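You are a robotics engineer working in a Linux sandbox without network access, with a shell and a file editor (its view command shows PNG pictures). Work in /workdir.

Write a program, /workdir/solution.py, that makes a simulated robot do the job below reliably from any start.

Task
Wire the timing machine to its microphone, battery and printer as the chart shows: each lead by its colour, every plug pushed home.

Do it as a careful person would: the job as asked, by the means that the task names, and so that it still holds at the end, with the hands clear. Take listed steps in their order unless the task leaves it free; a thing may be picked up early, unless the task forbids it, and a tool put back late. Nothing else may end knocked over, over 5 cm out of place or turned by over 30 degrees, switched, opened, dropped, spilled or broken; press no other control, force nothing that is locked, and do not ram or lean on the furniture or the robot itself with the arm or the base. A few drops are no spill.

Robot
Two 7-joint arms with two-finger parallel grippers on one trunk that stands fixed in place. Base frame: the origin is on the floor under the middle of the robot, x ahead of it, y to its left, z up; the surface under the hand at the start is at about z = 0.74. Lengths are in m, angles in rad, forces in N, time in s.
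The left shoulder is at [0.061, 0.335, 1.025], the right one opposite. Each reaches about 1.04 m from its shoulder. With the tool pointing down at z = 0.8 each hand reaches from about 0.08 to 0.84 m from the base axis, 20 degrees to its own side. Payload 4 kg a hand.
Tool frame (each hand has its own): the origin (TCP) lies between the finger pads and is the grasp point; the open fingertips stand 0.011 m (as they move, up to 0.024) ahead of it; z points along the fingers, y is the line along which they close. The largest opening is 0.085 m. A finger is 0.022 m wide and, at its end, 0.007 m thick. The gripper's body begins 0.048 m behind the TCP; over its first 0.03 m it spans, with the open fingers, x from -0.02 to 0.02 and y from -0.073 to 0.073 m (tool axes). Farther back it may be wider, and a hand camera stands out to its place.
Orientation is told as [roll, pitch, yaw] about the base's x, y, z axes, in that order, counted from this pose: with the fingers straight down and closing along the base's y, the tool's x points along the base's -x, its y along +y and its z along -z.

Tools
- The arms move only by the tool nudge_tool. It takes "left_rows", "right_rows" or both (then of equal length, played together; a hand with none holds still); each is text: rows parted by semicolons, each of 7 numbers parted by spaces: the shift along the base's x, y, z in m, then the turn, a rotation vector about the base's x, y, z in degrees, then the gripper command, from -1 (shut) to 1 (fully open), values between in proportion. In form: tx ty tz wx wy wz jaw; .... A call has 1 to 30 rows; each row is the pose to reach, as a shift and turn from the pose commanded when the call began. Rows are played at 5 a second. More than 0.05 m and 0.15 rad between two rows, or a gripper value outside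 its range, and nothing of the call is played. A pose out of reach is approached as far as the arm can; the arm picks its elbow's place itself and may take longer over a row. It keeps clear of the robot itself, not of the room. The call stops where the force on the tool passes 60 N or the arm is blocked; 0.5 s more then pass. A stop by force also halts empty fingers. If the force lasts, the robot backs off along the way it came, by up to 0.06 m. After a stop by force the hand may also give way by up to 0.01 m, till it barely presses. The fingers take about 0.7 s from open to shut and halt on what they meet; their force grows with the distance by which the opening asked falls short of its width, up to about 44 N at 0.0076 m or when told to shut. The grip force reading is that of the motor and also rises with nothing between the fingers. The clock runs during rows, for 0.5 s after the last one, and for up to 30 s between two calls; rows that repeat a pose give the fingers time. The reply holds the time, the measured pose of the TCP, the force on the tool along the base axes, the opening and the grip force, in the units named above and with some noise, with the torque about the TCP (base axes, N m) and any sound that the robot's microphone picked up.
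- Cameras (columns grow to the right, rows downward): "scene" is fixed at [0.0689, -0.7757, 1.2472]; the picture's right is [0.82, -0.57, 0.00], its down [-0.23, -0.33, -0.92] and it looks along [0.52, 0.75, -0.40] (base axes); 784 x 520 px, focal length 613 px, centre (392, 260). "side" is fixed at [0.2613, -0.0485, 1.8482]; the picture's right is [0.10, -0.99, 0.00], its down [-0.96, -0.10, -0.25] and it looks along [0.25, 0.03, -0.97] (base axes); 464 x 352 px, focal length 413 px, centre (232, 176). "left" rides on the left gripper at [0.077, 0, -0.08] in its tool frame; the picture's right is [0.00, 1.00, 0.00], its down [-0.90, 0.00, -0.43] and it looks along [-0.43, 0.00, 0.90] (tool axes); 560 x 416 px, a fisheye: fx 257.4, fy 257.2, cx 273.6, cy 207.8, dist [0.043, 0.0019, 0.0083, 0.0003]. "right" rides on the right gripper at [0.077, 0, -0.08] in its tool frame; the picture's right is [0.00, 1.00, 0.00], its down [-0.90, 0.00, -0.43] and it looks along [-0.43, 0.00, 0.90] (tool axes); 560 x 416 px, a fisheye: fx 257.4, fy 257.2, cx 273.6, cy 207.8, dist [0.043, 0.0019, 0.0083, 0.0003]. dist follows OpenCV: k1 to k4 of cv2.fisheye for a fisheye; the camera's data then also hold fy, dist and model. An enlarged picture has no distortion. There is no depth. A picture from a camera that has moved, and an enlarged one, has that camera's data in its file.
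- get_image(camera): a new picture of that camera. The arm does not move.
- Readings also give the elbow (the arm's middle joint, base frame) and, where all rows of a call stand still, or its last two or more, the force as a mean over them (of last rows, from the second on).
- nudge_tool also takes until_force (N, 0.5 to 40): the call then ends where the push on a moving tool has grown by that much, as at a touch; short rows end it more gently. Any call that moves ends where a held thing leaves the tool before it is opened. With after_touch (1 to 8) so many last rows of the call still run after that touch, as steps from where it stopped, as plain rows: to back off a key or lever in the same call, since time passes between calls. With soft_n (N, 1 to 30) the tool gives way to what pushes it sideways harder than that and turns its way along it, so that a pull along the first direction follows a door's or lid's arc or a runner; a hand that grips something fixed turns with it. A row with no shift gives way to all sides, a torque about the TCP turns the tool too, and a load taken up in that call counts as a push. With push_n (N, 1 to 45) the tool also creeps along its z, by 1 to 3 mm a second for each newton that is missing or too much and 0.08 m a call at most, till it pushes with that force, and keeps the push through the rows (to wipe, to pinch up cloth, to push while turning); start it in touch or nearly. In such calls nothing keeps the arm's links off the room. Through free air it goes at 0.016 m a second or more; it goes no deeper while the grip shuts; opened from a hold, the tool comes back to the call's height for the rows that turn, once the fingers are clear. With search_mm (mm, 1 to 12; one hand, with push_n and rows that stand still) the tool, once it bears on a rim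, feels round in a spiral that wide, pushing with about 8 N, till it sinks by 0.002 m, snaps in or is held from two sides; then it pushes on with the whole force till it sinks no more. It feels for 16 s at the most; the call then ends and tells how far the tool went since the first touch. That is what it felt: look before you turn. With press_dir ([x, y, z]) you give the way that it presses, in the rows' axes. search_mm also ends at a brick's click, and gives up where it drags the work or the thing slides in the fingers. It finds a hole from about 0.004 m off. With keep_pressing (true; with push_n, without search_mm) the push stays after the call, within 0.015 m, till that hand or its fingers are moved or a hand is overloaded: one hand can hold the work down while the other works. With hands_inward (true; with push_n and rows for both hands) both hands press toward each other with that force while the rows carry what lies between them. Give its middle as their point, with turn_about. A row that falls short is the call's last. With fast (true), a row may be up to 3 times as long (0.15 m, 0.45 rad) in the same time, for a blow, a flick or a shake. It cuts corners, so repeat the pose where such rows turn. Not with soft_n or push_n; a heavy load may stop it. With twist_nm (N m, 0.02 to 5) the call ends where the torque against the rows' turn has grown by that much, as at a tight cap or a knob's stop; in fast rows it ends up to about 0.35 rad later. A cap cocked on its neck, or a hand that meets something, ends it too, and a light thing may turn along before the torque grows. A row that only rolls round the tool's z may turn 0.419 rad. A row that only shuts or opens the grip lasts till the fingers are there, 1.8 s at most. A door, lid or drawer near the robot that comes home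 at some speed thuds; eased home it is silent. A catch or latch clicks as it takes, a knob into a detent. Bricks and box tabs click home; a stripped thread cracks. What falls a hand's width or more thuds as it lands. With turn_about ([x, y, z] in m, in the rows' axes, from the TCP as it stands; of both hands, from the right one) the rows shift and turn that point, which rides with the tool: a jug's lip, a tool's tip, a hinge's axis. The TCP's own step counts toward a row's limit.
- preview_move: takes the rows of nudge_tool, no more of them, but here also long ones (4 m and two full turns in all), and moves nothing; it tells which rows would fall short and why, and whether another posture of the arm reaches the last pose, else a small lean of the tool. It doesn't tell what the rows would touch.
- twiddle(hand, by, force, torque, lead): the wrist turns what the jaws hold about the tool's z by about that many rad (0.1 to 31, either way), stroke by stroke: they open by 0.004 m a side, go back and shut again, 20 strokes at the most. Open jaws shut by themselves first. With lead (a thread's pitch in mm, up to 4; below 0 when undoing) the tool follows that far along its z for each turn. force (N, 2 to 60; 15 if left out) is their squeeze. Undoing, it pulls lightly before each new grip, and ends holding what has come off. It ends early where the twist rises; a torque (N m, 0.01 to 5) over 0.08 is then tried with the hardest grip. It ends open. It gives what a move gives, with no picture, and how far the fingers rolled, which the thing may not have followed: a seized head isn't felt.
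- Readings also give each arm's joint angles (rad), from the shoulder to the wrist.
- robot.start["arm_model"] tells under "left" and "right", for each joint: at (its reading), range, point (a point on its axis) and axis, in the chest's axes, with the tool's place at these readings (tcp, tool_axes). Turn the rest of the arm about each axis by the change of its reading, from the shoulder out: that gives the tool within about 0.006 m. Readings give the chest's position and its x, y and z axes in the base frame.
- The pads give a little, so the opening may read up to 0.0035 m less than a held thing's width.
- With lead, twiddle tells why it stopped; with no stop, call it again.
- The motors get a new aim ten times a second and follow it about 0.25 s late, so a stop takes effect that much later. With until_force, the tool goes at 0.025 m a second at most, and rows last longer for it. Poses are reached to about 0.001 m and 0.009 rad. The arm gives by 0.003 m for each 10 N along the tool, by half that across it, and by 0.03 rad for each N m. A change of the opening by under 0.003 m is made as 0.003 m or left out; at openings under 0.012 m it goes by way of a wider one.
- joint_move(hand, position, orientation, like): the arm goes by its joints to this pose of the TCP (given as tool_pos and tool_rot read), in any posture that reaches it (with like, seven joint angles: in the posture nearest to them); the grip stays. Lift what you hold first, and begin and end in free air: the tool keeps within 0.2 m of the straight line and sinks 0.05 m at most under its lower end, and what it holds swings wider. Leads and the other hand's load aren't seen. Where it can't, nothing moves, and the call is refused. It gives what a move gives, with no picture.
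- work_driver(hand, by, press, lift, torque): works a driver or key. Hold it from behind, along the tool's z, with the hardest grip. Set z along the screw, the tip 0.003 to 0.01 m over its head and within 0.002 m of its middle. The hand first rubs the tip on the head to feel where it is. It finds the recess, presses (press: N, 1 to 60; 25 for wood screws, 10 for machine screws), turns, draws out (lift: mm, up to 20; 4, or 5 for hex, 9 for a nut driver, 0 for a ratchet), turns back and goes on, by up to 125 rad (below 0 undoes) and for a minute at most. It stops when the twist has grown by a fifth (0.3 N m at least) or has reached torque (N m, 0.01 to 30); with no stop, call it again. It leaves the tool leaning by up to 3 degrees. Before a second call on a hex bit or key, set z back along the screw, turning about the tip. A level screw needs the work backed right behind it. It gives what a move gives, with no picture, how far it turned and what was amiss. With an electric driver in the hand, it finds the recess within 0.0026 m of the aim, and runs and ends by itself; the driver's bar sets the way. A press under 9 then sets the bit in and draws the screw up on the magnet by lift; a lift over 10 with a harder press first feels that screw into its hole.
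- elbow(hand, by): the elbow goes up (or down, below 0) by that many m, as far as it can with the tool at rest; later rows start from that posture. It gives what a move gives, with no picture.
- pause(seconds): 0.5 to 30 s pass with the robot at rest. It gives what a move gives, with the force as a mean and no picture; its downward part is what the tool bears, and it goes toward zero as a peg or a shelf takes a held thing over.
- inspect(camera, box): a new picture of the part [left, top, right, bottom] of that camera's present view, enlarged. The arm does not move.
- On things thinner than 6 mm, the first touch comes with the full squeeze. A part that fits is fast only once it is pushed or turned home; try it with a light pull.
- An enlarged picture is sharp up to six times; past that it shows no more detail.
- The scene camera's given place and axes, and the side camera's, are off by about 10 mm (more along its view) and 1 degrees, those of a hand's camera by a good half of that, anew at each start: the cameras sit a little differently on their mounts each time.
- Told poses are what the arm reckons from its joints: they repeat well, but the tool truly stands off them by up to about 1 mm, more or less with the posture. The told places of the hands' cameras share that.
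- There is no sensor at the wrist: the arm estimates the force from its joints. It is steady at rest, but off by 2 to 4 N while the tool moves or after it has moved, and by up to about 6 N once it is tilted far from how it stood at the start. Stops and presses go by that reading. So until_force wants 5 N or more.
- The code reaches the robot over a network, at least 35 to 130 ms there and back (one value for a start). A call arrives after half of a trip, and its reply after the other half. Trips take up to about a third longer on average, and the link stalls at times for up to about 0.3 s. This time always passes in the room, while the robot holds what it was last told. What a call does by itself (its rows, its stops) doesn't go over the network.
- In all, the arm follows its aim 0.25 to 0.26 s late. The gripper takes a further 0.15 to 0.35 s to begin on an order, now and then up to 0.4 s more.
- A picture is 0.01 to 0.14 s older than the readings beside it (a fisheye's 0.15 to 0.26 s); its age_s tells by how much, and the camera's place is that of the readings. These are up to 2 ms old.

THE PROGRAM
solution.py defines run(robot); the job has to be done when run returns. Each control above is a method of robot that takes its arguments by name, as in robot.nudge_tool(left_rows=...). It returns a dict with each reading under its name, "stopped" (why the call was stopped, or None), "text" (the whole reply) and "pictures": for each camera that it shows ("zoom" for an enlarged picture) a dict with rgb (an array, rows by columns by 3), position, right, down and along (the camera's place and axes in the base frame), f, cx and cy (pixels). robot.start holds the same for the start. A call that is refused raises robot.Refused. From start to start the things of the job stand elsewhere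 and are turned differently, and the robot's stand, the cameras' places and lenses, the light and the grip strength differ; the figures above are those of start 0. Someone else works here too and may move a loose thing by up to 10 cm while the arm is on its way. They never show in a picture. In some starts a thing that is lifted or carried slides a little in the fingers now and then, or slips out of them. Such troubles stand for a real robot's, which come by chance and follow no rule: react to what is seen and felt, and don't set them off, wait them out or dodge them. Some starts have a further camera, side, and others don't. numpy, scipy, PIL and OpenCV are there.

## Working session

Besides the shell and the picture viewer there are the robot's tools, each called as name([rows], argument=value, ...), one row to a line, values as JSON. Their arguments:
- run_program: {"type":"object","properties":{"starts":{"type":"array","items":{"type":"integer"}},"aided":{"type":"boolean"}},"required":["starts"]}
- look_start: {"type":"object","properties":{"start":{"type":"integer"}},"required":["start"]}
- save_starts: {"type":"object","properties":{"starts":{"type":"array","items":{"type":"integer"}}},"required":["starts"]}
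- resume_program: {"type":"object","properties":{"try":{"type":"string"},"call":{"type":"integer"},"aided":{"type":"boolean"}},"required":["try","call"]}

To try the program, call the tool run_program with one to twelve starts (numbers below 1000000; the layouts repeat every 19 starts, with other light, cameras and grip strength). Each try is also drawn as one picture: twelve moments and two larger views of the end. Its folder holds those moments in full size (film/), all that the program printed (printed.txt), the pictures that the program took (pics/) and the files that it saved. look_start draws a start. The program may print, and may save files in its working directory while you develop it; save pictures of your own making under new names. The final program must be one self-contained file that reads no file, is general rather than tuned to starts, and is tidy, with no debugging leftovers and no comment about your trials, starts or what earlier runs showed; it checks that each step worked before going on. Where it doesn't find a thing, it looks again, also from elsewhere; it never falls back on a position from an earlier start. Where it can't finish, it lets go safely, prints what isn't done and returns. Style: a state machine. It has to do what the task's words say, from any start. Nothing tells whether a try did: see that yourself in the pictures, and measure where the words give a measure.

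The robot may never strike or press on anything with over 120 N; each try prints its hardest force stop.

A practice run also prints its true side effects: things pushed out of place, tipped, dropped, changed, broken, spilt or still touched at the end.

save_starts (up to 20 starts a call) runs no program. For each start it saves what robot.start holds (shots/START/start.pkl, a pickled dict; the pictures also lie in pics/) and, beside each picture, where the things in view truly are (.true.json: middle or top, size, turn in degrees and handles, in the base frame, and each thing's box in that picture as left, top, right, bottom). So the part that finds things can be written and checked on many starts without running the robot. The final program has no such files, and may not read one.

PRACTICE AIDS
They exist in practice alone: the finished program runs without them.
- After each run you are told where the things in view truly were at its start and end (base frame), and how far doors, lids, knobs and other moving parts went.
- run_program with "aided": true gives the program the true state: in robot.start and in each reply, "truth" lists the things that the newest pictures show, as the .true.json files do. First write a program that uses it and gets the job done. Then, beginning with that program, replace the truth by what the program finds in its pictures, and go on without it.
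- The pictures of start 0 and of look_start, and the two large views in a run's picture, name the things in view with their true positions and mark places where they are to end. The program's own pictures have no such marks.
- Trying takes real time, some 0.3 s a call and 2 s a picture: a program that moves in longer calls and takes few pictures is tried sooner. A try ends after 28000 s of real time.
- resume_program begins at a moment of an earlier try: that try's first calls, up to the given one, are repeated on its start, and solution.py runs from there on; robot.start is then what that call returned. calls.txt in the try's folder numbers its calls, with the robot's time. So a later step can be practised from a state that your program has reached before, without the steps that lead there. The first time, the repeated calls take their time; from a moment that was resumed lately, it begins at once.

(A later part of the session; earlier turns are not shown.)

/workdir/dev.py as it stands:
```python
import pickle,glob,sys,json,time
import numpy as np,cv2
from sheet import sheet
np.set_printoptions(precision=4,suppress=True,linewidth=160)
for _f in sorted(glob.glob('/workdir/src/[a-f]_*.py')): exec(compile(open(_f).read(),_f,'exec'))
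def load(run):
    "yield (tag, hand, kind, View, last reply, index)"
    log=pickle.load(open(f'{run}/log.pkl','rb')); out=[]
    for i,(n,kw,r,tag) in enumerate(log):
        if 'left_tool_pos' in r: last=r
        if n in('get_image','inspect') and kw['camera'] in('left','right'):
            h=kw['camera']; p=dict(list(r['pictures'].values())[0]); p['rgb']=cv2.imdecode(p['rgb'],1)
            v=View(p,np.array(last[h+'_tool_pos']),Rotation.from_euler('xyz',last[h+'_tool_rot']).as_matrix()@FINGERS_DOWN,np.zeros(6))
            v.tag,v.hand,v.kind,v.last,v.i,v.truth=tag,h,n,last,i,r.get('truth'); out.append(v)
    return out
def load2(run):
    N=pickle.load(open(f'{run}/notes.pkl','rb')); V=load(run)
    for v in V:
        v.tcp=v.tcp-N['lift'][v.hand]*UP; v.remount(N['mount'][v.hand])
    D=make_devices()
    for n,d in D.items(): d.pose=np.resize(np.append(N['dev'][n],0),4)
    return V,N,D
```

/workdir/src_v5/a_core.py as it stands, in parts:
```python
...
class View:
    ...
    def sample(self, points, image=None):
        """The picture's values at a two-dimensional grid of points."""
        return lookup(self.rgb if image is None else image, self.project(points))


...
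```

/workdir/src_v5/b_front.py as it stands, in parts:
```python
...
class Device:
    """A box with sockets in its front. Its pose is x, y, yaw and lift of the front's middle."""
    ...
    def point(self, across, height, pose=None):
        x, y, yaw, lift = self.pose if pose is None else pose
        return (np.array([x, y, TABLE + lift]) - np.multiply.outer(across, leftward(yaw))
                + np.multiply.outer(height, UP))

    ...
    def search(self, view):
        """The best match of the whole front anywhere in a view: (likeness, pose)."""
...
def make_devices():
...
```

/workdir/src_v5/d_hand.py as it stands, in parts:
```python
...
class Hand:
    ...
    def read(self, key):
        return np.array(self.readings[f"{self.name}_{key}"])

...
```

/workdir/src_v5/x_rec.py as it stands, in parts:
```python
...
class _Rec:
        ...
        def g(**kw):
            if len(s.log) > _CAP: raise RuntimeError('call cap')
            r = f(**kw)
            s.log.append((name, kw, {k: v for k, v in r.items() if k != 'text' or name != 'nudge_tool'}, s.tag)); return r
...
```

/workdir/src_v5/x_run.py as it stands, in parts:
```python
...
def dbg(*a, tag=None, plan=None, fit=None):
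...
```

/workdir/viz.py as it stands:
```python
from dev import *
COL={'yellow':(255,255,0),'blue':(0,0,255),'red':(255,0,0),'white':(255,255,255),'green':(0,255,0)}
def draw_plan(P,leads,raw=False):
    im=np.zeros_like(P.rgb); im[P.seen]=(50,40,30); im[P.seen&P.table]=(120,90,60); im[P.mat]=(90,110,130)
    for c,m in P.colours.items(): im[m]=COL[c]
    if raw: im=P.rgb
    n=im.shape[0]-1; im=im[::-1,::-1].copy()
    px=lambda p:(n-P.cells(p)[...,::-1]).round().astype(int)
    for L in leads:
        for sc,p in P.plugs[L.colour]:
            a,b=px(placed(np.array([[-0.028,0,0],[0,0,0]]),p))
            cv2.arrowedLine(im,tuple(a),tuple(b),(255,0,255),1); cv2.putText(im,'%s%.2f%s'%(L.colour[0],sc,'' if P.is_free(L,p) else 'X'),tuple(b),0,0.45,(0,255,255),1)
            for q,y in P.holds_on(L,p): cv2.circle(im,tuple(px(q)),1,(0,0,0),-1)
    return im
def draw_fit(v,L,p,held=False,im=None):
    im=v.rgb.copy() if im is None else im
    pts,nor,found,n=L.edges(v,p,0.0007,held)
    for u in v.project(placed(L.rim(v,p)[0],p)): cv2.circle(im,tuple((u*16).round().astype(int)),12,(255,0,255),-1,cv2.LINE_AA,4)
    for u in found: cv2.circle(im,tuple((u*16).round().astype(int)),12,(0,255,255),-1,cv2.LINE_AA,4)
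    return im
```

View /workdir/v/a.png

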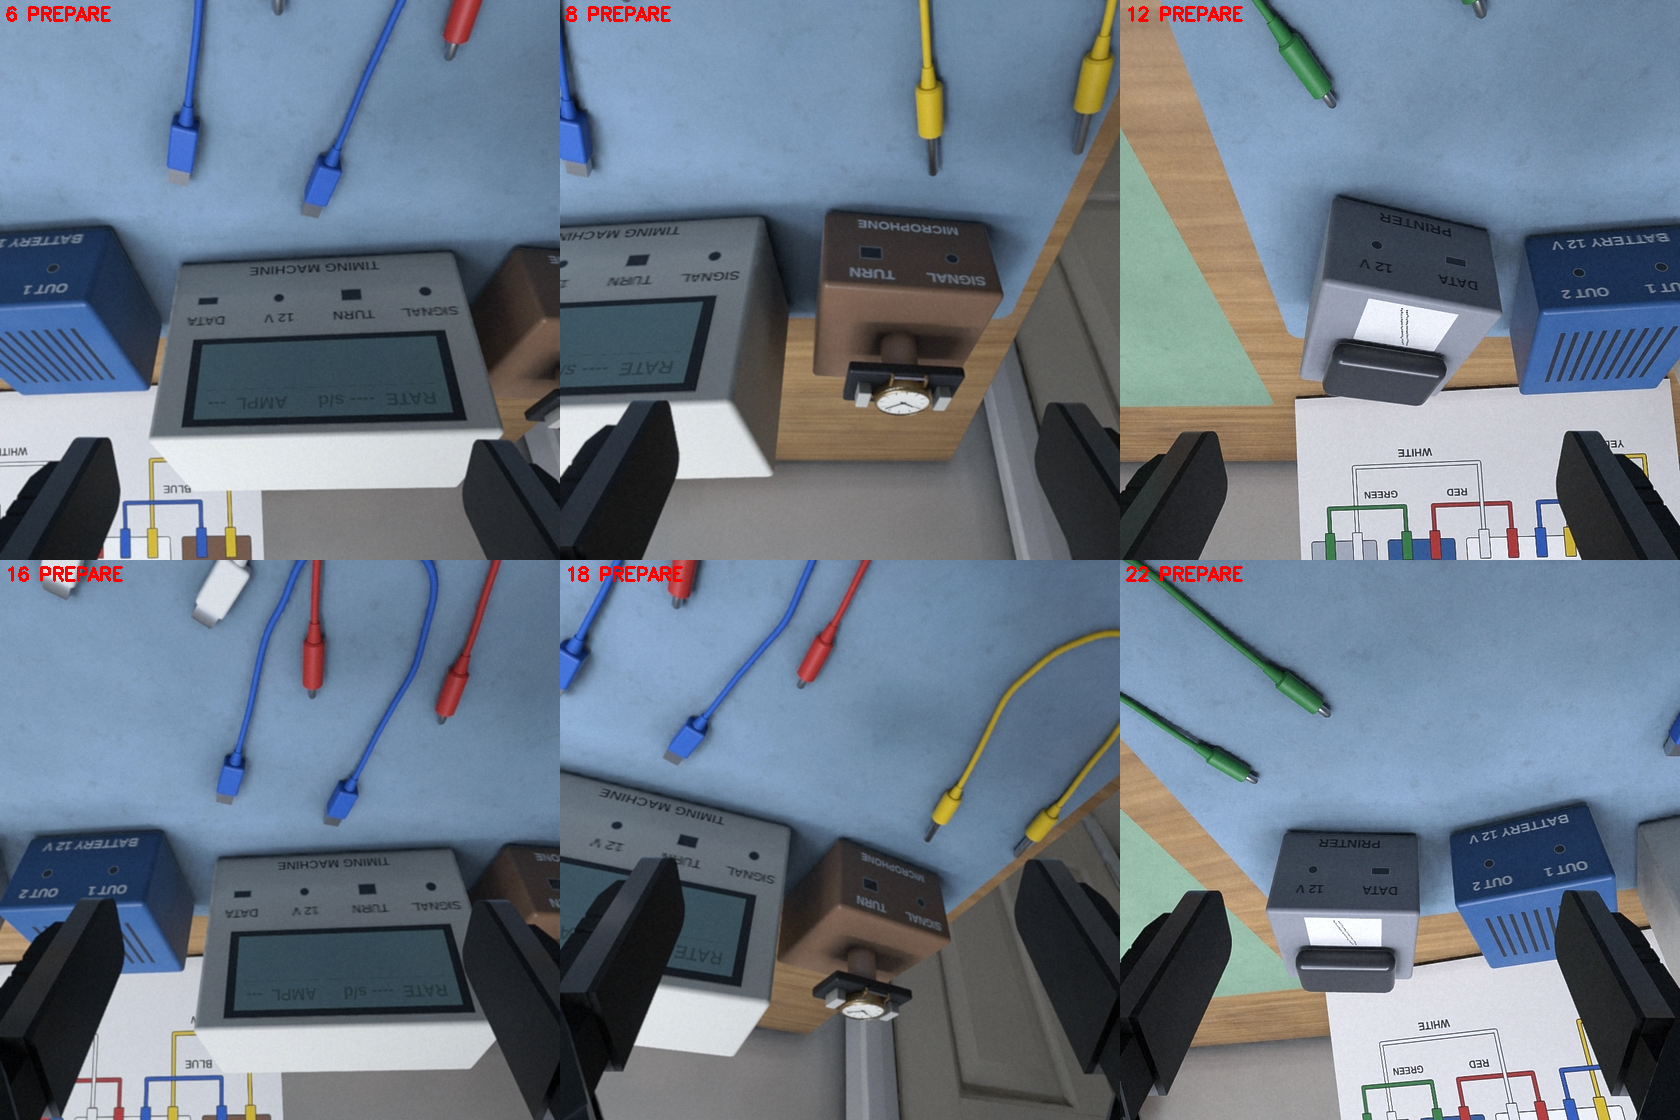

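```bash
cd /workdir && wc -l src/*.py && cat src/b_front.py
```

```text
    88 src/a_core.py
   255 src/b_front.py
   306 src/c_plug.py
   207 src/d_hand.py
   321 src/e_bench.py
   622 src/f_job.py
    22 src/x_collect.py
    22 src/x_rec.py
    25 src/x_run.py
  1868 total


# ---------------------------------------------------------------- the devices

SOCKET_HEIGHT = 0.040
LABEL_HEIGHT, TITLE_HEIGHT = 0.0571, 0.0139
LABEL_WIDTHS = {"SIGNAL": 0.0363, "TURN": 0.0271, "12 V": 0.0197, "DATA": 0.0259,
                "OUT 1": 0.0289, "OUT 2": 0.0289}
LETTER_WIDTHS = {" ": 28, "I": 28, "1": 56, "2": 56, "L": 61, "T": 61, "E": 67, "P": 67, "S": 67, "V": 67,
                 "Y": 67, "G": 78, "O": 78, "M": 83}
HOLES = {"SIGNAL": (0.0073,), "TURN": (0.0128, 0.0088), "DATA": (0.0128, 0.0053)}
BARREL_HOLE = (0.0063,)
HOLE_GREY, RIM_GREY, RIM_WIDTH = 34, 108, 0.0006
GRAIN = 0.0001
# The solid blocks of each device: from and to which depth, half width and height.
BLOCKS = {"microphone": [(0.0, 0.112, 0.056, 0.070), (0.034, 0.078, 0.036, 0.106), (0.038, 0.074, 0.028, 0.114)],
          "timing machine": [(0.0, 0.110, 0.102, 0.142)],
          "battery": [(0.0, 0.120, 0.056, 0.070)],
          "printer": [(0.0, 0.120, 0.056, 0.076), (0.055, 0.112, 0.040, 0.094)]}
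# Bare strips of each top that can be pressed on: from and to where across, depth and height.
BARE_STRIPS = {"microphone": [(-0.042, 0.042, 0.018, 0.070), (-0.042, 0.042, 0.096, 0.070),
                              (-0.024, -0.024, 0.057, 0.114), (0.024, 0.024, 0.057, 0.114)],
               "timing machine": [(-0.080, 0.080, 0.045, 0.142), (-0.080, 0.080, 0.075, 0.142)],
               "battery": [(-0.036, 0.036, 0.045, 0.070), (-0.036, 0.036, 0.085, 0.070)],
               "printer": [(-0.024, 0.024, 0.078, 0.094)]}


class Device:
    """A box with sockets in its front. Its pose is x, y, yaw and lift of the front's middle."""

    def __init__(self, name, title, labels, pitch, face_grey, ink_grey):
        self.name, self.blocks = name, np.array(BLOCKS[name])
        _, self.depth, half_width, self.height = self.blocks.max(0)
        self.width = 2 * half_width
        self.offsets = {label: (i - (len(labels) - 1) / 2) * pitch for i, label in enumerate(labels)}
        self.pose = None
        self.taken = set()
        self.marks = []
        self.half = half_width - 0.005
        self.drawing = np.full((round(0.066 / GRAIN), round(2 * self.half / GRAIN)), face_grey, np.float32)
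        self.holes = np.zeros_like(self.drawing)
        for label, across in self.offsets.items():
            self._draw_socket(label, across)
            self._draw_word(label, across, LABEL_HEIGHT, LABEL_WIDTHS[label], 0.0071, ink_grey)
        self._draw_word(title[0], 0.0, TITLE_HEIGHT, *title[1:], ink_grey)

    def _draw_socket(self, label, across):
        rows, columns = np.indices(self.drawing.shape)
        du = (columns + 0.5) * GRAIN - self.half - across
        dz = 0.070 - (rows + 0.5) * GRAIN - SOCKET_HEIGHT
        hole = HOLES.get(label, BARREL_HOLE)
        if len(hole) == 1:
            outside = np.hypot(du, dz) - hole[0] / 2
        else:
            outside = np.maximum(abs(du) - hole[0] / 2, abs(dz) - hole[1] / 2)
        self.drawing[outside < RIM_WIDTH] = RIM_GREY
        self.drawing[outside < 0] = HOLE_GREY
        self.holes[outside < 0] = 1.0
        self.marks.append((label, across, SOCKET_HEIGHT, hole[0] / 2 + 0.003, hole[-1] / 2 + 0.003))

    def _draw_word(self, text, across, height, width, letter_height, grey):
        letters = []
        for letter in text:
            sheet = np.zeros((160, 160), np.uint8)
            cv2.putText(sheet, letter, (20, 120), cv2.FONT_HERSHEY_SIMPLEX, 3.0, 255, 12, cv2.LINE_AA)
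            left, top, wide, high = cv2.boundingRect(sheet)
            margin = 0 if letter in "ATVY" else 6
            glyph = sheet[top:top + high, left:left + wide] if wide else sheet
            glyph = cv2.resize(glyph, (LETTER_WIDTHS.get(letter, 72) - 2 * margin, 70))
            letters.append(np.pad(glyph, ((0, 0), (margin, margin))))
        sheet = np.hstack(letters)
        left, _, wide, _ = cv2.boundingRect(sheet)
        columns, rows = round(width / GRAIN), round(letter_height / GRAIN)
        ink = cv2.resize(sheet[:, left:left + wide], (columns, rows)) / 255.0
        left = round((across + self.half) / GRAIN - columns / 2)
        top = round((0.070 - height) / GRAIN - rows / 2)
        patch = self.drawing[top:top + rows, left:left + columns]
        patch += (grey - patch) * ink
        self.marks.append((None, across, height, width / 2 + 0.0015, letter_height / 2 + 0.003))

    def expected(self, across, height, blur, holes=False):
        """The front's grey values on a grid, or only its holes."""
        small = cv2.resize(self.holes if holes else self.drawing, None, fx=0.5, fy=0.5, interpolation=cv2.INTER_AREA)
        small = cv2.GaussianBlur(small, (0, 0), blur / (2 * GRAIN))
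        pixels = np.stack([across + self.half, 0.070 - height], -1) / (2 * GRAIN) - 0.5
        return lookup(small, np.clip(pixels, 0, np.array(small.shape[::-1]) - 1))

    def point(self, across, height, pose=None):
        x, y, yaw, lift = self.pose if pose is None else pose
        return (np.array([x, y, TABLE + lift]) - np.multiply.outer(across, leftward(yaw))
                + np.multiply.outer(height, UP))

    def socket(self, label):
        return self.point(self.offsets[label], SOCKET_HEIGHT)

    def corners(self):
        ahead = heading(self.pose[2]) * self.depth
        return np.array([self.point(u * self.width / 2, z * self.height) + d * ahead
                         for u in (-1, 1) for z in (0, 1) for d in (0, 1)])

    def distance(self, points):
        """How far points are from the device (zero inside it)."""
        local = (points - self.point(0.0, 0.0)) @ turned(self.pose[2])
        return np.min([np.linalg.norm(local - np.clip(local, [near, -half, 0.0], [far, half, height]), axis=-1)
                       for near, far, half, height in self.blocks], 0)

    def uncovered(self, across, height):
        """Which places of the front are not behind a plug or its cable."""
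        bare = np.ones(across.shape, bool)
        for label in self.taken:
            bare &= (height > 0.052) | (height > 0.030) & (abs(across - self.offsets[label]) > 0.022)
        return bare

    def has_colour(self, rgb):
        red, _, blue = np.log(np.maximum(rgb, 1.0))
        warmth = red - blue
        return {"microphone": warmth > 0.15, "battery": warmth < -0.4}.get(self.name, abs(warmth) < 0.45)

    def search(self, view):
        """The best match of the whole front anywhere in a view: (likeness, pose)."""
        step, slack = 0.0015, 5
        grey = cv2.GaussianBlur(cv2.cvtColor(view.rgb, cv2.COLOR_RGB2GRAY).astype(np.float32), (0, 0), 0.7)
        grey[[0, -1]] = grey[:, [0, -1]] = np.median(grey)
        across = np.arange(-self.half, self.half, step)
        heights = np.arange(0.066, 0.006, -step)
        grid = np.meshgrid(across, heights)
        bare, pattern = self.uncovered(*grid).astype(np.float32), detail(self.expected(*grid, 0.0011), 9)
        pattern = (pattern - np.average(pattern, weights=bare)).astype(np.float32) * bare
        u, z = np.meshgrid(np.arange(-0.42, 0.42, step), 0.066 - step * np.arange(-slack, len(heights) + slack))
        spread = np.dstack(np.meshgrid(np.arange(u.shape[1] - 4) / 4, np.arange(u.shape[0] - 2) / 2))
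        matches = []
        for yaw in np.arange(-0.8, 0.8, 0.016 / self.width):
            for distance in np.arange(0.08, 0.66, 0.012):
                pose = (*(view.eye + distance * heading(yaw))[:2], yaw, 0.0)
                pixels = view.project(self.point(u[::2, ::4], z[::2, ::4], pose)).astype(np.float32)
                strip = detail(lookup(grey, lookup(pixels, spread)), 9)
                energy = cv2.matchTemplate(strip ** 2, bare, cv2.TM_CCORR) + 0.001 * bare.sum()
                _, score, _, (column, row) = cv2.minMaxLoc(cv2.matchTemplate(strip, pattern, cv2.TM_CCORR) / energy ** 0.5)
                ray = self.point(u[0, column] + self.half, SOCKET_HEIGHT + (slack - row) * step, pose) - view.eye
                middle = view.eye + ray * (TABLE + SOCKET_HEIGHT - view.eye[2]) / ray[2]
                matches.append((score, np.array([*middle[:2], yaw, 0.0])))
        best, tried = (0.0, None), []
        for score, pose in sorted(matches, key=lambda match: -match[0])[:200]:
            if len(tried) == 12 or any(np.hypot(*(pose - other)[:2]) < 0.02 and abs(pose - other)[2] < 0.1
                                       for other in tried):
                continue
            tried.append(pose)
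            found = self.follow(view, pose, leeway=0.004)
            if found is not None and self.likeness(view, found[0]) > best[0]:
                best = (self.likeness(view, found[0]), found[0])
        return best

    def find_again(self, view):
        """The front's pose in a view, sought near where it stood and then anywhere; None if it doesn't show."""
        for ahead, aside in product((0.0, 0.015, -0.015, 0.03, -0.03, 0.045, 0.06), (0.0, 0.025, -0.025)):
            guess = self.pose + [*(turned(self.pose[2]) @ [ahead, aside, 0.0]), 0.0]
            found = self.follow(view, guess, (0.015, 0.004, 0.0015))
            if found is not None and self.likeness(view, found[0]) > 0.6:
                return found[0]
        likeness, pose = self.search(view)
        found = self.follow(view, pose, (0.004, 0.0015)) if likeness > 0.65 else None
        return None if found is None else found[0]

    def likeness(self, view, pose):
        """How well the whole front at a pose agrees with a view, up to 1."""
        step = 0.0005
        u, z = np.meshgrid(np.arange(-self.half, self.half, step), np.arange(0.066, 0.006, -step))
        face = view.sample(self.point(u, z, pose))
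        if not self.has_colour(np.median(face.reshape(-1, 3), 0)):
            return 0.0
        grey = cv2.GaussianBlur(cv2.cvtColor(face, cv2.COLOR_RGB2GRAY).astype(np.float32), (0, 0), 0.0012 / step)
        bare = self.uncovered(u, z)
        seen, expected = (detail(np.where(bare, image, np.median(image[bare])), 91)[bare][None]
                          for image in (grey, self.expected(u, z, 0.0013)))
        return float(cv2.matchTemplate(seen, expected, cv2.TM_CCOEFF_NORMED)[0, 0])

    def spot(self, view, pose, mark, reach):
        """Where on the front a view shows a mark, as a point, or None if it doesn't."""
        label, across, height, half_width, half_height = mark
        step = 0.00025
        extra, wide, high = round(reach / step), round(half_width / step), round(half_height / step)
        u, z = np.meshgrid(across + step * np.arange(-wide - extra, wide + extra + 1),
                           height - step * np.arange(-high - extra, high + extra + 1))
        inner = np.s_[extra:-extra, extra:-extra]
        blur = 0.0002 if label else 0.0008
        spread = np.hypot(blur, 0.8 * view.footprint(self.point(across, height, pose)))
        pattern = self.expected(u[inner], z[inner], spread)
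        seen = cv2.cvtColor(view.sample(self.point(u, z, pose)), cv2.COLOR_RGB2GRAY).astype(np.float32)
        seen = cv2.GaussianBlur(seen, (0, 0), blur / step)
        scores = cv2.matchTemplate(seen, pattern, cv2.TM_CCOEFF_NORMED)
        if label:
            # Light may fall into a hole, so its brightness is left free.
            inside = self.expected(u[inner], z[inner], spread, holes=True)
            inside -= np.float32(np.polyfit(pattern.ravel(), inside.ravel(), 1)[0]) * pattern
            scores = np.where(scores > 0, np.hypot(scores, cv2.matchTemplate(seen, inside, cv2.TM_CCOEFF_NORMED)), 0)
        _, score, _, (column, row) = cv2.minMaxLoc(scores)
        self.score = score  #DBG
        if score < 0.72 or not 0 < min(row, column) <= max(row, column) < 2 * extra:
            return None
        du = column - extra + vertex(*scores[row, column - 1:column + 2])
        dz = row - extra + vertex(*scores[row - 1:row + 2, column])
        return self.point(across + du * step, height - dz * step, pose)

    def sight(self, view, pose, reach):
        """The marks that a view shows near a pose: rows of across, height, column, row, is a socket."""
        spots = [(mark, self.spot(view, pose, mark, reach)) for mark in self.marks if mark[0] not in self.taken]
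        return np.array([(*mark[1:3], *view.project(point), mark[0] is not None)
                         for mark, point in spots if point is not None]).reshape(-1, 5)

    def socket_in(self, view, label):
        """A socket's middle as a view through the fingers shows it, or None."""
        _, across, height, half_width, half_height = next(mark for mark in self.marks if mark[0] == label)
        point = self.spot(view, self.pose, (label, across, height, half_width - 0.0016, half_height - 0.0016), 0.004)
        if point is None:
            return None
        ray = point - view.eye
        return view.eye + ray * ((self.socket(label) - view.eye) @ ray) / (ray @ ray)

    def misfit(self, view, seen, pose):
        """How far the marks seen lie from where a pose puts them, in units of their accuracy."""
        points = self.point(seen[:, 0], seen[:, 1], pose)
        metres = np.linalg.norm(points - view.eye, axis=1) / view.picture["f"]
        accuracy = np.where(seen[:, 4:] > 0, [0.00012, 0.00012], [0.0006, 0.0003])
        return ((view.project(points) - seen[:, 2:4]) * metres[:, None] / accuracy).ravel()

    def follow(self, view, pose, reaches=(0.008, 0.003), leeway=0.0002):
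        """Refine a pose on a view. Returns the pose and the marks seen, or None if too few show."""
        for reach in reaches:
            seen = self.sight(view, pose, reach)
            if len(seen) < 2 or np.ptp(seen[:, 0]) < 0.02:
                return None
            pose = least_squares(lambda p: np.append(self.misfit(view, seen, p), p[3] / leeway), pose,
                                 loss="soft_l1", x_scale=[0.001, 0.001, 0.02, 0.001]).x
        return pose, seen


def detail(grey, window):
    """A grey picture without its shading and long level edges, and with strong contrasts held down."""
    logs = np.log(grey + 10.0)
    return np.tanh((logs - cv2.blur(logs, (window, 1))) / 0.25)


def vertex(before, at, after):
    """Where the parabola through three equally spaced values peaks, from the middle one."""
    return 0.5 * (before - after) / min(before - 2 * at + after, -1e-9)


def make_devices():
    devices = [
        Device("microphone", ("MICROPHONE", 0.0672, 0.0071), ("SIGNAL", "TURN"), 0.052, 62, 135),
        Device("timing machine", ("TIMING MACHINE", 0.0930, 0.0082), ("SIGNAL", "TURN", "12 V", "DATA"),
               0.050, 135, 30),
        Device("battery", ("BATTERY 12 V", 0.0772, 0.0082), ("OUT 1", "OUT 2"), 0.052, 61, 150),
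        Device("printer", ("PRINTER", 0.0492, 0.0082), ("DATA", "12 V"), 0.052, 82, 30)]
    return {device.name: device for device in devices}
```

```bash
cd /workdir && cat t45.py; cat t48.py; cat t46.py; cat runs/020_start34/printed.txt | head -40; cat runs/020_start34/dbg.txt | head -60
```

```text
from viz import *
import re
of=Device.follow
run='runs/019_start21'; V={v.i:v for v in load(run)}; d=make_devices()['printer']
for i in (12,22):
    v=V[i]; best=(0,None)
    for x in np.arange(0.46,0.54,0.01):
      for y in np.arange(-0.18,-0.10,0.01):
        for yaw in (-0.3,-0.15,0):
            r=d.follow(v,np.array([x,y,yaw,0]),leeway=0.004)
            if r and d.likeness(v,r[0])>best[0]: best=(d.likeness(v,r[0]),r[0],len(r[1]))
    print(i,best,[ (d.spot(v,best[1],m,0.003) is not None,round(d.score,2)) for m in d.marks]); p=best[1]
    def f(s,view,pose,*a,**k):
        r=of(s,view,pose,*a,**k); print('   ',((pose-p)*1000).round()[:3],r and len(r[1]),end=''); return r
    Device.follow=f; d.search(v); Device.follow=of; print()
    u,z=np.meshgrid(np.arange(-0.06,0.06,0.0003),np.arange(0.075,0,-0.0003)); im=v.sample(d.point(u,z,p)); print(np.percentile(im[30:220,40:360].mean(-1),[1,5,50]))
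from viz import *
C=pickle.load(open('/tmp/cases.pkl','rb')); D=make_devices(); n=0; k0=int(sys.argv[1])
for r,i,pic,tcp,axes,eye,frame,nm,t,p,k in C[k0::2]:
    v=View(pic,tcp,axes,np.zeros(6)); v.eye,v.frame=eye,frame; d=D[nm]; d.taken=t
    lk,q=d.search(v)
    if q is None or lk<0.65 or np.hypot(*(q-p)[:2])>0.02: print(r,i,nm,t,lk,q,p)
    else: n+=1
print(n,len(C[k0::2]))
from viz import *
import re,copy
cases=[]
for run in sorted(glob.glob('runs/01[1469]_start*')):
    try: V={v.i:v for v in load(run)}
    except Exception as e: continue
    D=make_devices(); L={l.colour:l for l in make_leads()}; txt=open(run+'/dbg.txt').read(); N=pickle.load(open(run+'/notes.pkl','rb'))
    first={}
    for m in re.finditer(r'\n(\d+) search \S+ ([a-z ]+) (\S+) \[([^\]]*)\]',txt):
        if float(m[3])>0.8: first.setdefault(m[2],np.array(m[4].split(),float))
    if run.endswith('019_start21'): first['printer']=np.array([0.465,-0.14,-0.255,0])
    for i in sorted({int(m[1]) for m in re.finditer(r'\n(\d+) search',txt) if int(m[1])<45}):
        for n,p in first.items():
            r=D[n].follow(V[i],p,(0.012,0.004),0.004)
            if r and D[n].likeness(V[i],r[0])>0.75: cases.append((run[5:],V[i],n,set(),r[0],'look'))
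    k=0
    for l in txt.split('\n'):
        m=re.match(r'(\d+) == RELEASE (\w+) (\d)',l)
        if m: nm,lab=L[m[2]].sockets[int(m[3])]; D[nm].taken.add(lab)
        m=re.match(r'(\d+) locate ([a-z ]+) \d+ \[([^\]]*)\]',l)
        if m:
            k+=1
            if k%7==0:
                v=V[int(m[1])]; v.tcp=v.tcp-N['lift'][v.hand]*UP; v.remount(N['mount'][v.hand]); cases.append((run[5:],v,m[2],set(D[m[2]].taken),np.array(m[3].split(),float),'near'))
out=[(r,v.i,dict(v.picture),v.tcp,v.axes,v.eye,v.frame,n,t,p,k) for r,v,n,t,p,k in cases]
pickle.dump(out,open('/tmp/cases.pkl','wb')); print(len(out),sum(c[-1]=='look' for c in out))
Stopped: a device was not found.
Not done: yellow lead at microphone SIGNAL; yellow lead at timing machine SIGNAL; blue lead at microphone TURN; blue lead at timing machine TURN; red lead at timing machine 12 V; red lead at battery OUT 1; white lead at timing machine DATA; white lead at printer DATA; green lead at battery OUT 2; green lead at printer 12 V.
0 == PREPARE None None None
6 search 0.1200 microphone 0.0000 None
6 search 0.1200 timing machine 0.9600 [0.558 0.144 0.076 0.006]
6 search 0.1200 battery 0.7400 [ 0.536 -0.055  0.073  0.002]
6 search 0.1200 printer 0.5400 [ 0.568  0.144  0.076 -0.002]
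8 search 0.3000 microphone 0.0000 None
8 search 0.3000 printer 0.4700 [ 0.565  0.139  0.076 -0.   ]
12 search -0.2000 microphone 0.0000 None
12 search -0.2000 printer 0.9600 [ 0.52  -0.189 -0.299  0.002]
16 search 0.1000 microphone 0.0000 None
18 search 0.2000 microphone 0.0000 None
22 search -0.1000 microphone 0.0000 None
24 search -0.3600 microphone 0.0000 None
28 search 0.2000 microphone 0.0000 None
32 search -0.2000 microphone 0.0000 None
36 search 0.4600 microphone 0.0000 None
38 search -0.0200 microphone 0.0000 None
38 == FINISH None None None
```

```bash
cd /workdir && cat > t50.py <<'E'
from viz import *
import re
# warmth of each device's front in all lookout searches
W={}
for run in sorted(glob.glob('runs/0[12][0-9]_start*')):
    if not os.path.exists(run+'/dbg.txt'): continue
    try: V={v.i:v for v in load(run)}
    except Exception as e: continue
    D=make_devices(); txt=open(run+'/dbg.txt').read(); out=[]
    for m in re.finditer(r'\n(\d+) search \S+ ([a-z ]+) (\S+) \[([^\]]*)\]',txt):
        if float(m[3])>0.72 and int(m[1])<45 and int(m[1]) in V:
            d=D[m[2]]; v=V[int(m[1])]; p=np.array(m[4].split(),float)
            u,z=np.meshgrid(np.arange(-d.half,d.half,0.0005),np.arange(0.066,0.006,-0.0005))
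            c=np.median(v.sample(d.point(u,z,p)).reshape(-1,3),0); w=np.log(c[0]/c[2]); g=np.median(v.rgb.reshape(-1,3),0)
            out.append('%s %.2f(%.2f)'%(m[2][:3],w,np.log(g[0]/g[2])))
    print(run[5:],' '.join(out))
V={v.i:v for v in load('runs/020_start34')}; d=make_devices()['microphone']
Device.has_colour=lambda s,c:(print('   warmth',np.log(c[0]/c[2]).round(2),c,end='') or True)
for i in (8,18):
    print(i,d.search(V[i]))
E
sed -i '1a import os' t50.py; python3 t50.py
```

```text
010_start0 mic 0.45(-0.05) tim 0.11(-0.05) bat -0.73(-0.02) pri 0.07(-0.02)
010_start1 tim 0.08(-0.11) bat -0.86(-0.11) mic 0.43(0.06) pri -0.18(-0.12)
010_start3 tim -0.06(-0.29) bat -0.97(-0.29) mic 0.28(-0.14) pri -0.16(-0.06)
010_start6 mic 0.34(-0.01) tim 0.00(-0.01) bat -0.95(-0.26) pri -0.21(-0.26)
011_start0 mic 0.45(-0.05) tim 0.11(-0.05) bat -0.73(-0.02) pri 0.06(-0.01)
011_start17 mic 0.32(-0.11) tim -0.02(-0.11) bat -0.92(-0.15) pri -0.16(-0.15)
011_start3 tim -0.06(-0.29) bat -0.97(-0.29) mic 0.28(-0.15) pri -0.16(-0.06)
011_start9 mic 0.38(-0.16) tim 0.00(-0.16) bat -0.92(-0.25) pri -0.25(-0.25)
014_start0 mic 0.45(-0.05) tim 0.11(-0.05) bat -0.72(-0.03) pri 0.05(-0.03)
014_start17 mic 0.32(-0.11) tim -0.02(-0.11) bat -0.93(-0.15) pri -0.16(-0.15)
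014_start9 mic 0.38(-0.16) tim 0.00(-0.16) pri -0.25(-0.25)
016_start12 mic 0.37(-0.13) tim 0.04(-0.13) bat -0.96(-0.18) pri -0.15(-0.23)
016_start3 tim -0.06(-0.29) bat -0.97(-0.29) mic 0.27(-0.15) pri -0.16(-0.06)
016_start9 mic 0.38(-0.16) tim 0.00(-0.16) pri -0.25(-0.25)
017_start12 
018_start12 tim 0.02(-0.16)
019_start20 tim -0.01(-0.20) bat -0.94(-0.20) mic 0.34(-0.01) pri -0.29(-0.25)
019_start21 tim 0.12(-0.03) bat -0.86(-0.03) mic 0.38(0.20)
019_start26 tim 0.01(-0.14) bat -0.93(-0.14) mic 0.36(-0.02) pri -0.23(-0.15)
019_start29 mic 0.27(-0.23) tim -0.10(-0.23) bat -1.06(-0.33) pri -0.33(-0.33)
019_start33 mic 0.25(-0.31) tim -0.13(-0.31) bat -1.01(-0.31) pri -0.20(-0.19)
019_start37 mic 0.42(-0.15) tim 0.06(-0.15) pri -0.10(-0.07)
020_start23 tim -0.06(-0.24) bat -0.99(-0.24) mic 0.29(0.03) pri -0.17(-0.09)
020_start24 mic 0.51(-0.12) tim 0.12(-0.12) bat -0.80(-0.12) pri -0.18(-0.16)
020_start25 mic 0.38(-0.01) tim 0.04(-0.01) bat -0.88(-0.18) pri -0.09(-0.18)
020_start27 mic 0.27(-0.02) tim -0.06(-0.02) bat -0.92(-0.22) pri -0.19(-0.22)
020_start28 mic 0.38(-0.22) tim -0.02(-0.22) bat -0.79(-0.18) pri -0.15(-0.18)
020_start30 mic 0.24(-0.29) tim -0.09(-0.29) bat -1.04(-0.29) pri -0.24(-0.17)
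020_start31 mic 0.29(-0.19) tim -0.07(-0.19) bat -1.03(-0.28) pri -0.26(-0.28)
020_start32 mic 0.36(-0.22) tim 0.01(-0.22) bat -0.92(-0.22) pri -0.12(-0.09)
020_start34 tim -0.18(-0.37) bat -1.07(-0.37) pri -0.35(-0.25)
020_start35 mic 0.43(-0.09) tim 0.04(-0.09) bat -0.89(-0.09) pri -0.09(-0.08)
020_start36 mic 0.45(0.04) tim 0.10(0.04) bat -0.92(-0.16) pri -0.16(-0.16)
020_start40 tim 0.04(-0.11) bat -0.92(-0.11) mic 0.36(0.13) pri -0.17(-0.06)
   warmth 0.12 [54. 49. 48.]   warmth 0.12 [54. 49. 48.]   warmth 0.12 [54. 49. 48.]   warmth 0.12 [54. 49. 48.]   warmth 0.12 [54. 49. 48.]8 (0.9704369902610779, array([ 0.5509,  0.343 , -0.105 ,  0.0066]))
   warmth 0.13 [50. 45. 44.]   warmth 0.13 [50. 45. 44.]   warmth 0.13 [50. 45. 44.]   warmth 0.13 [50. 45. 44.]   warmth 0.13 [50. 45. 44.]18 (0.9652294516563416, array([ 0.5515,  0.3413, -0.1054,  0.0067]))
```

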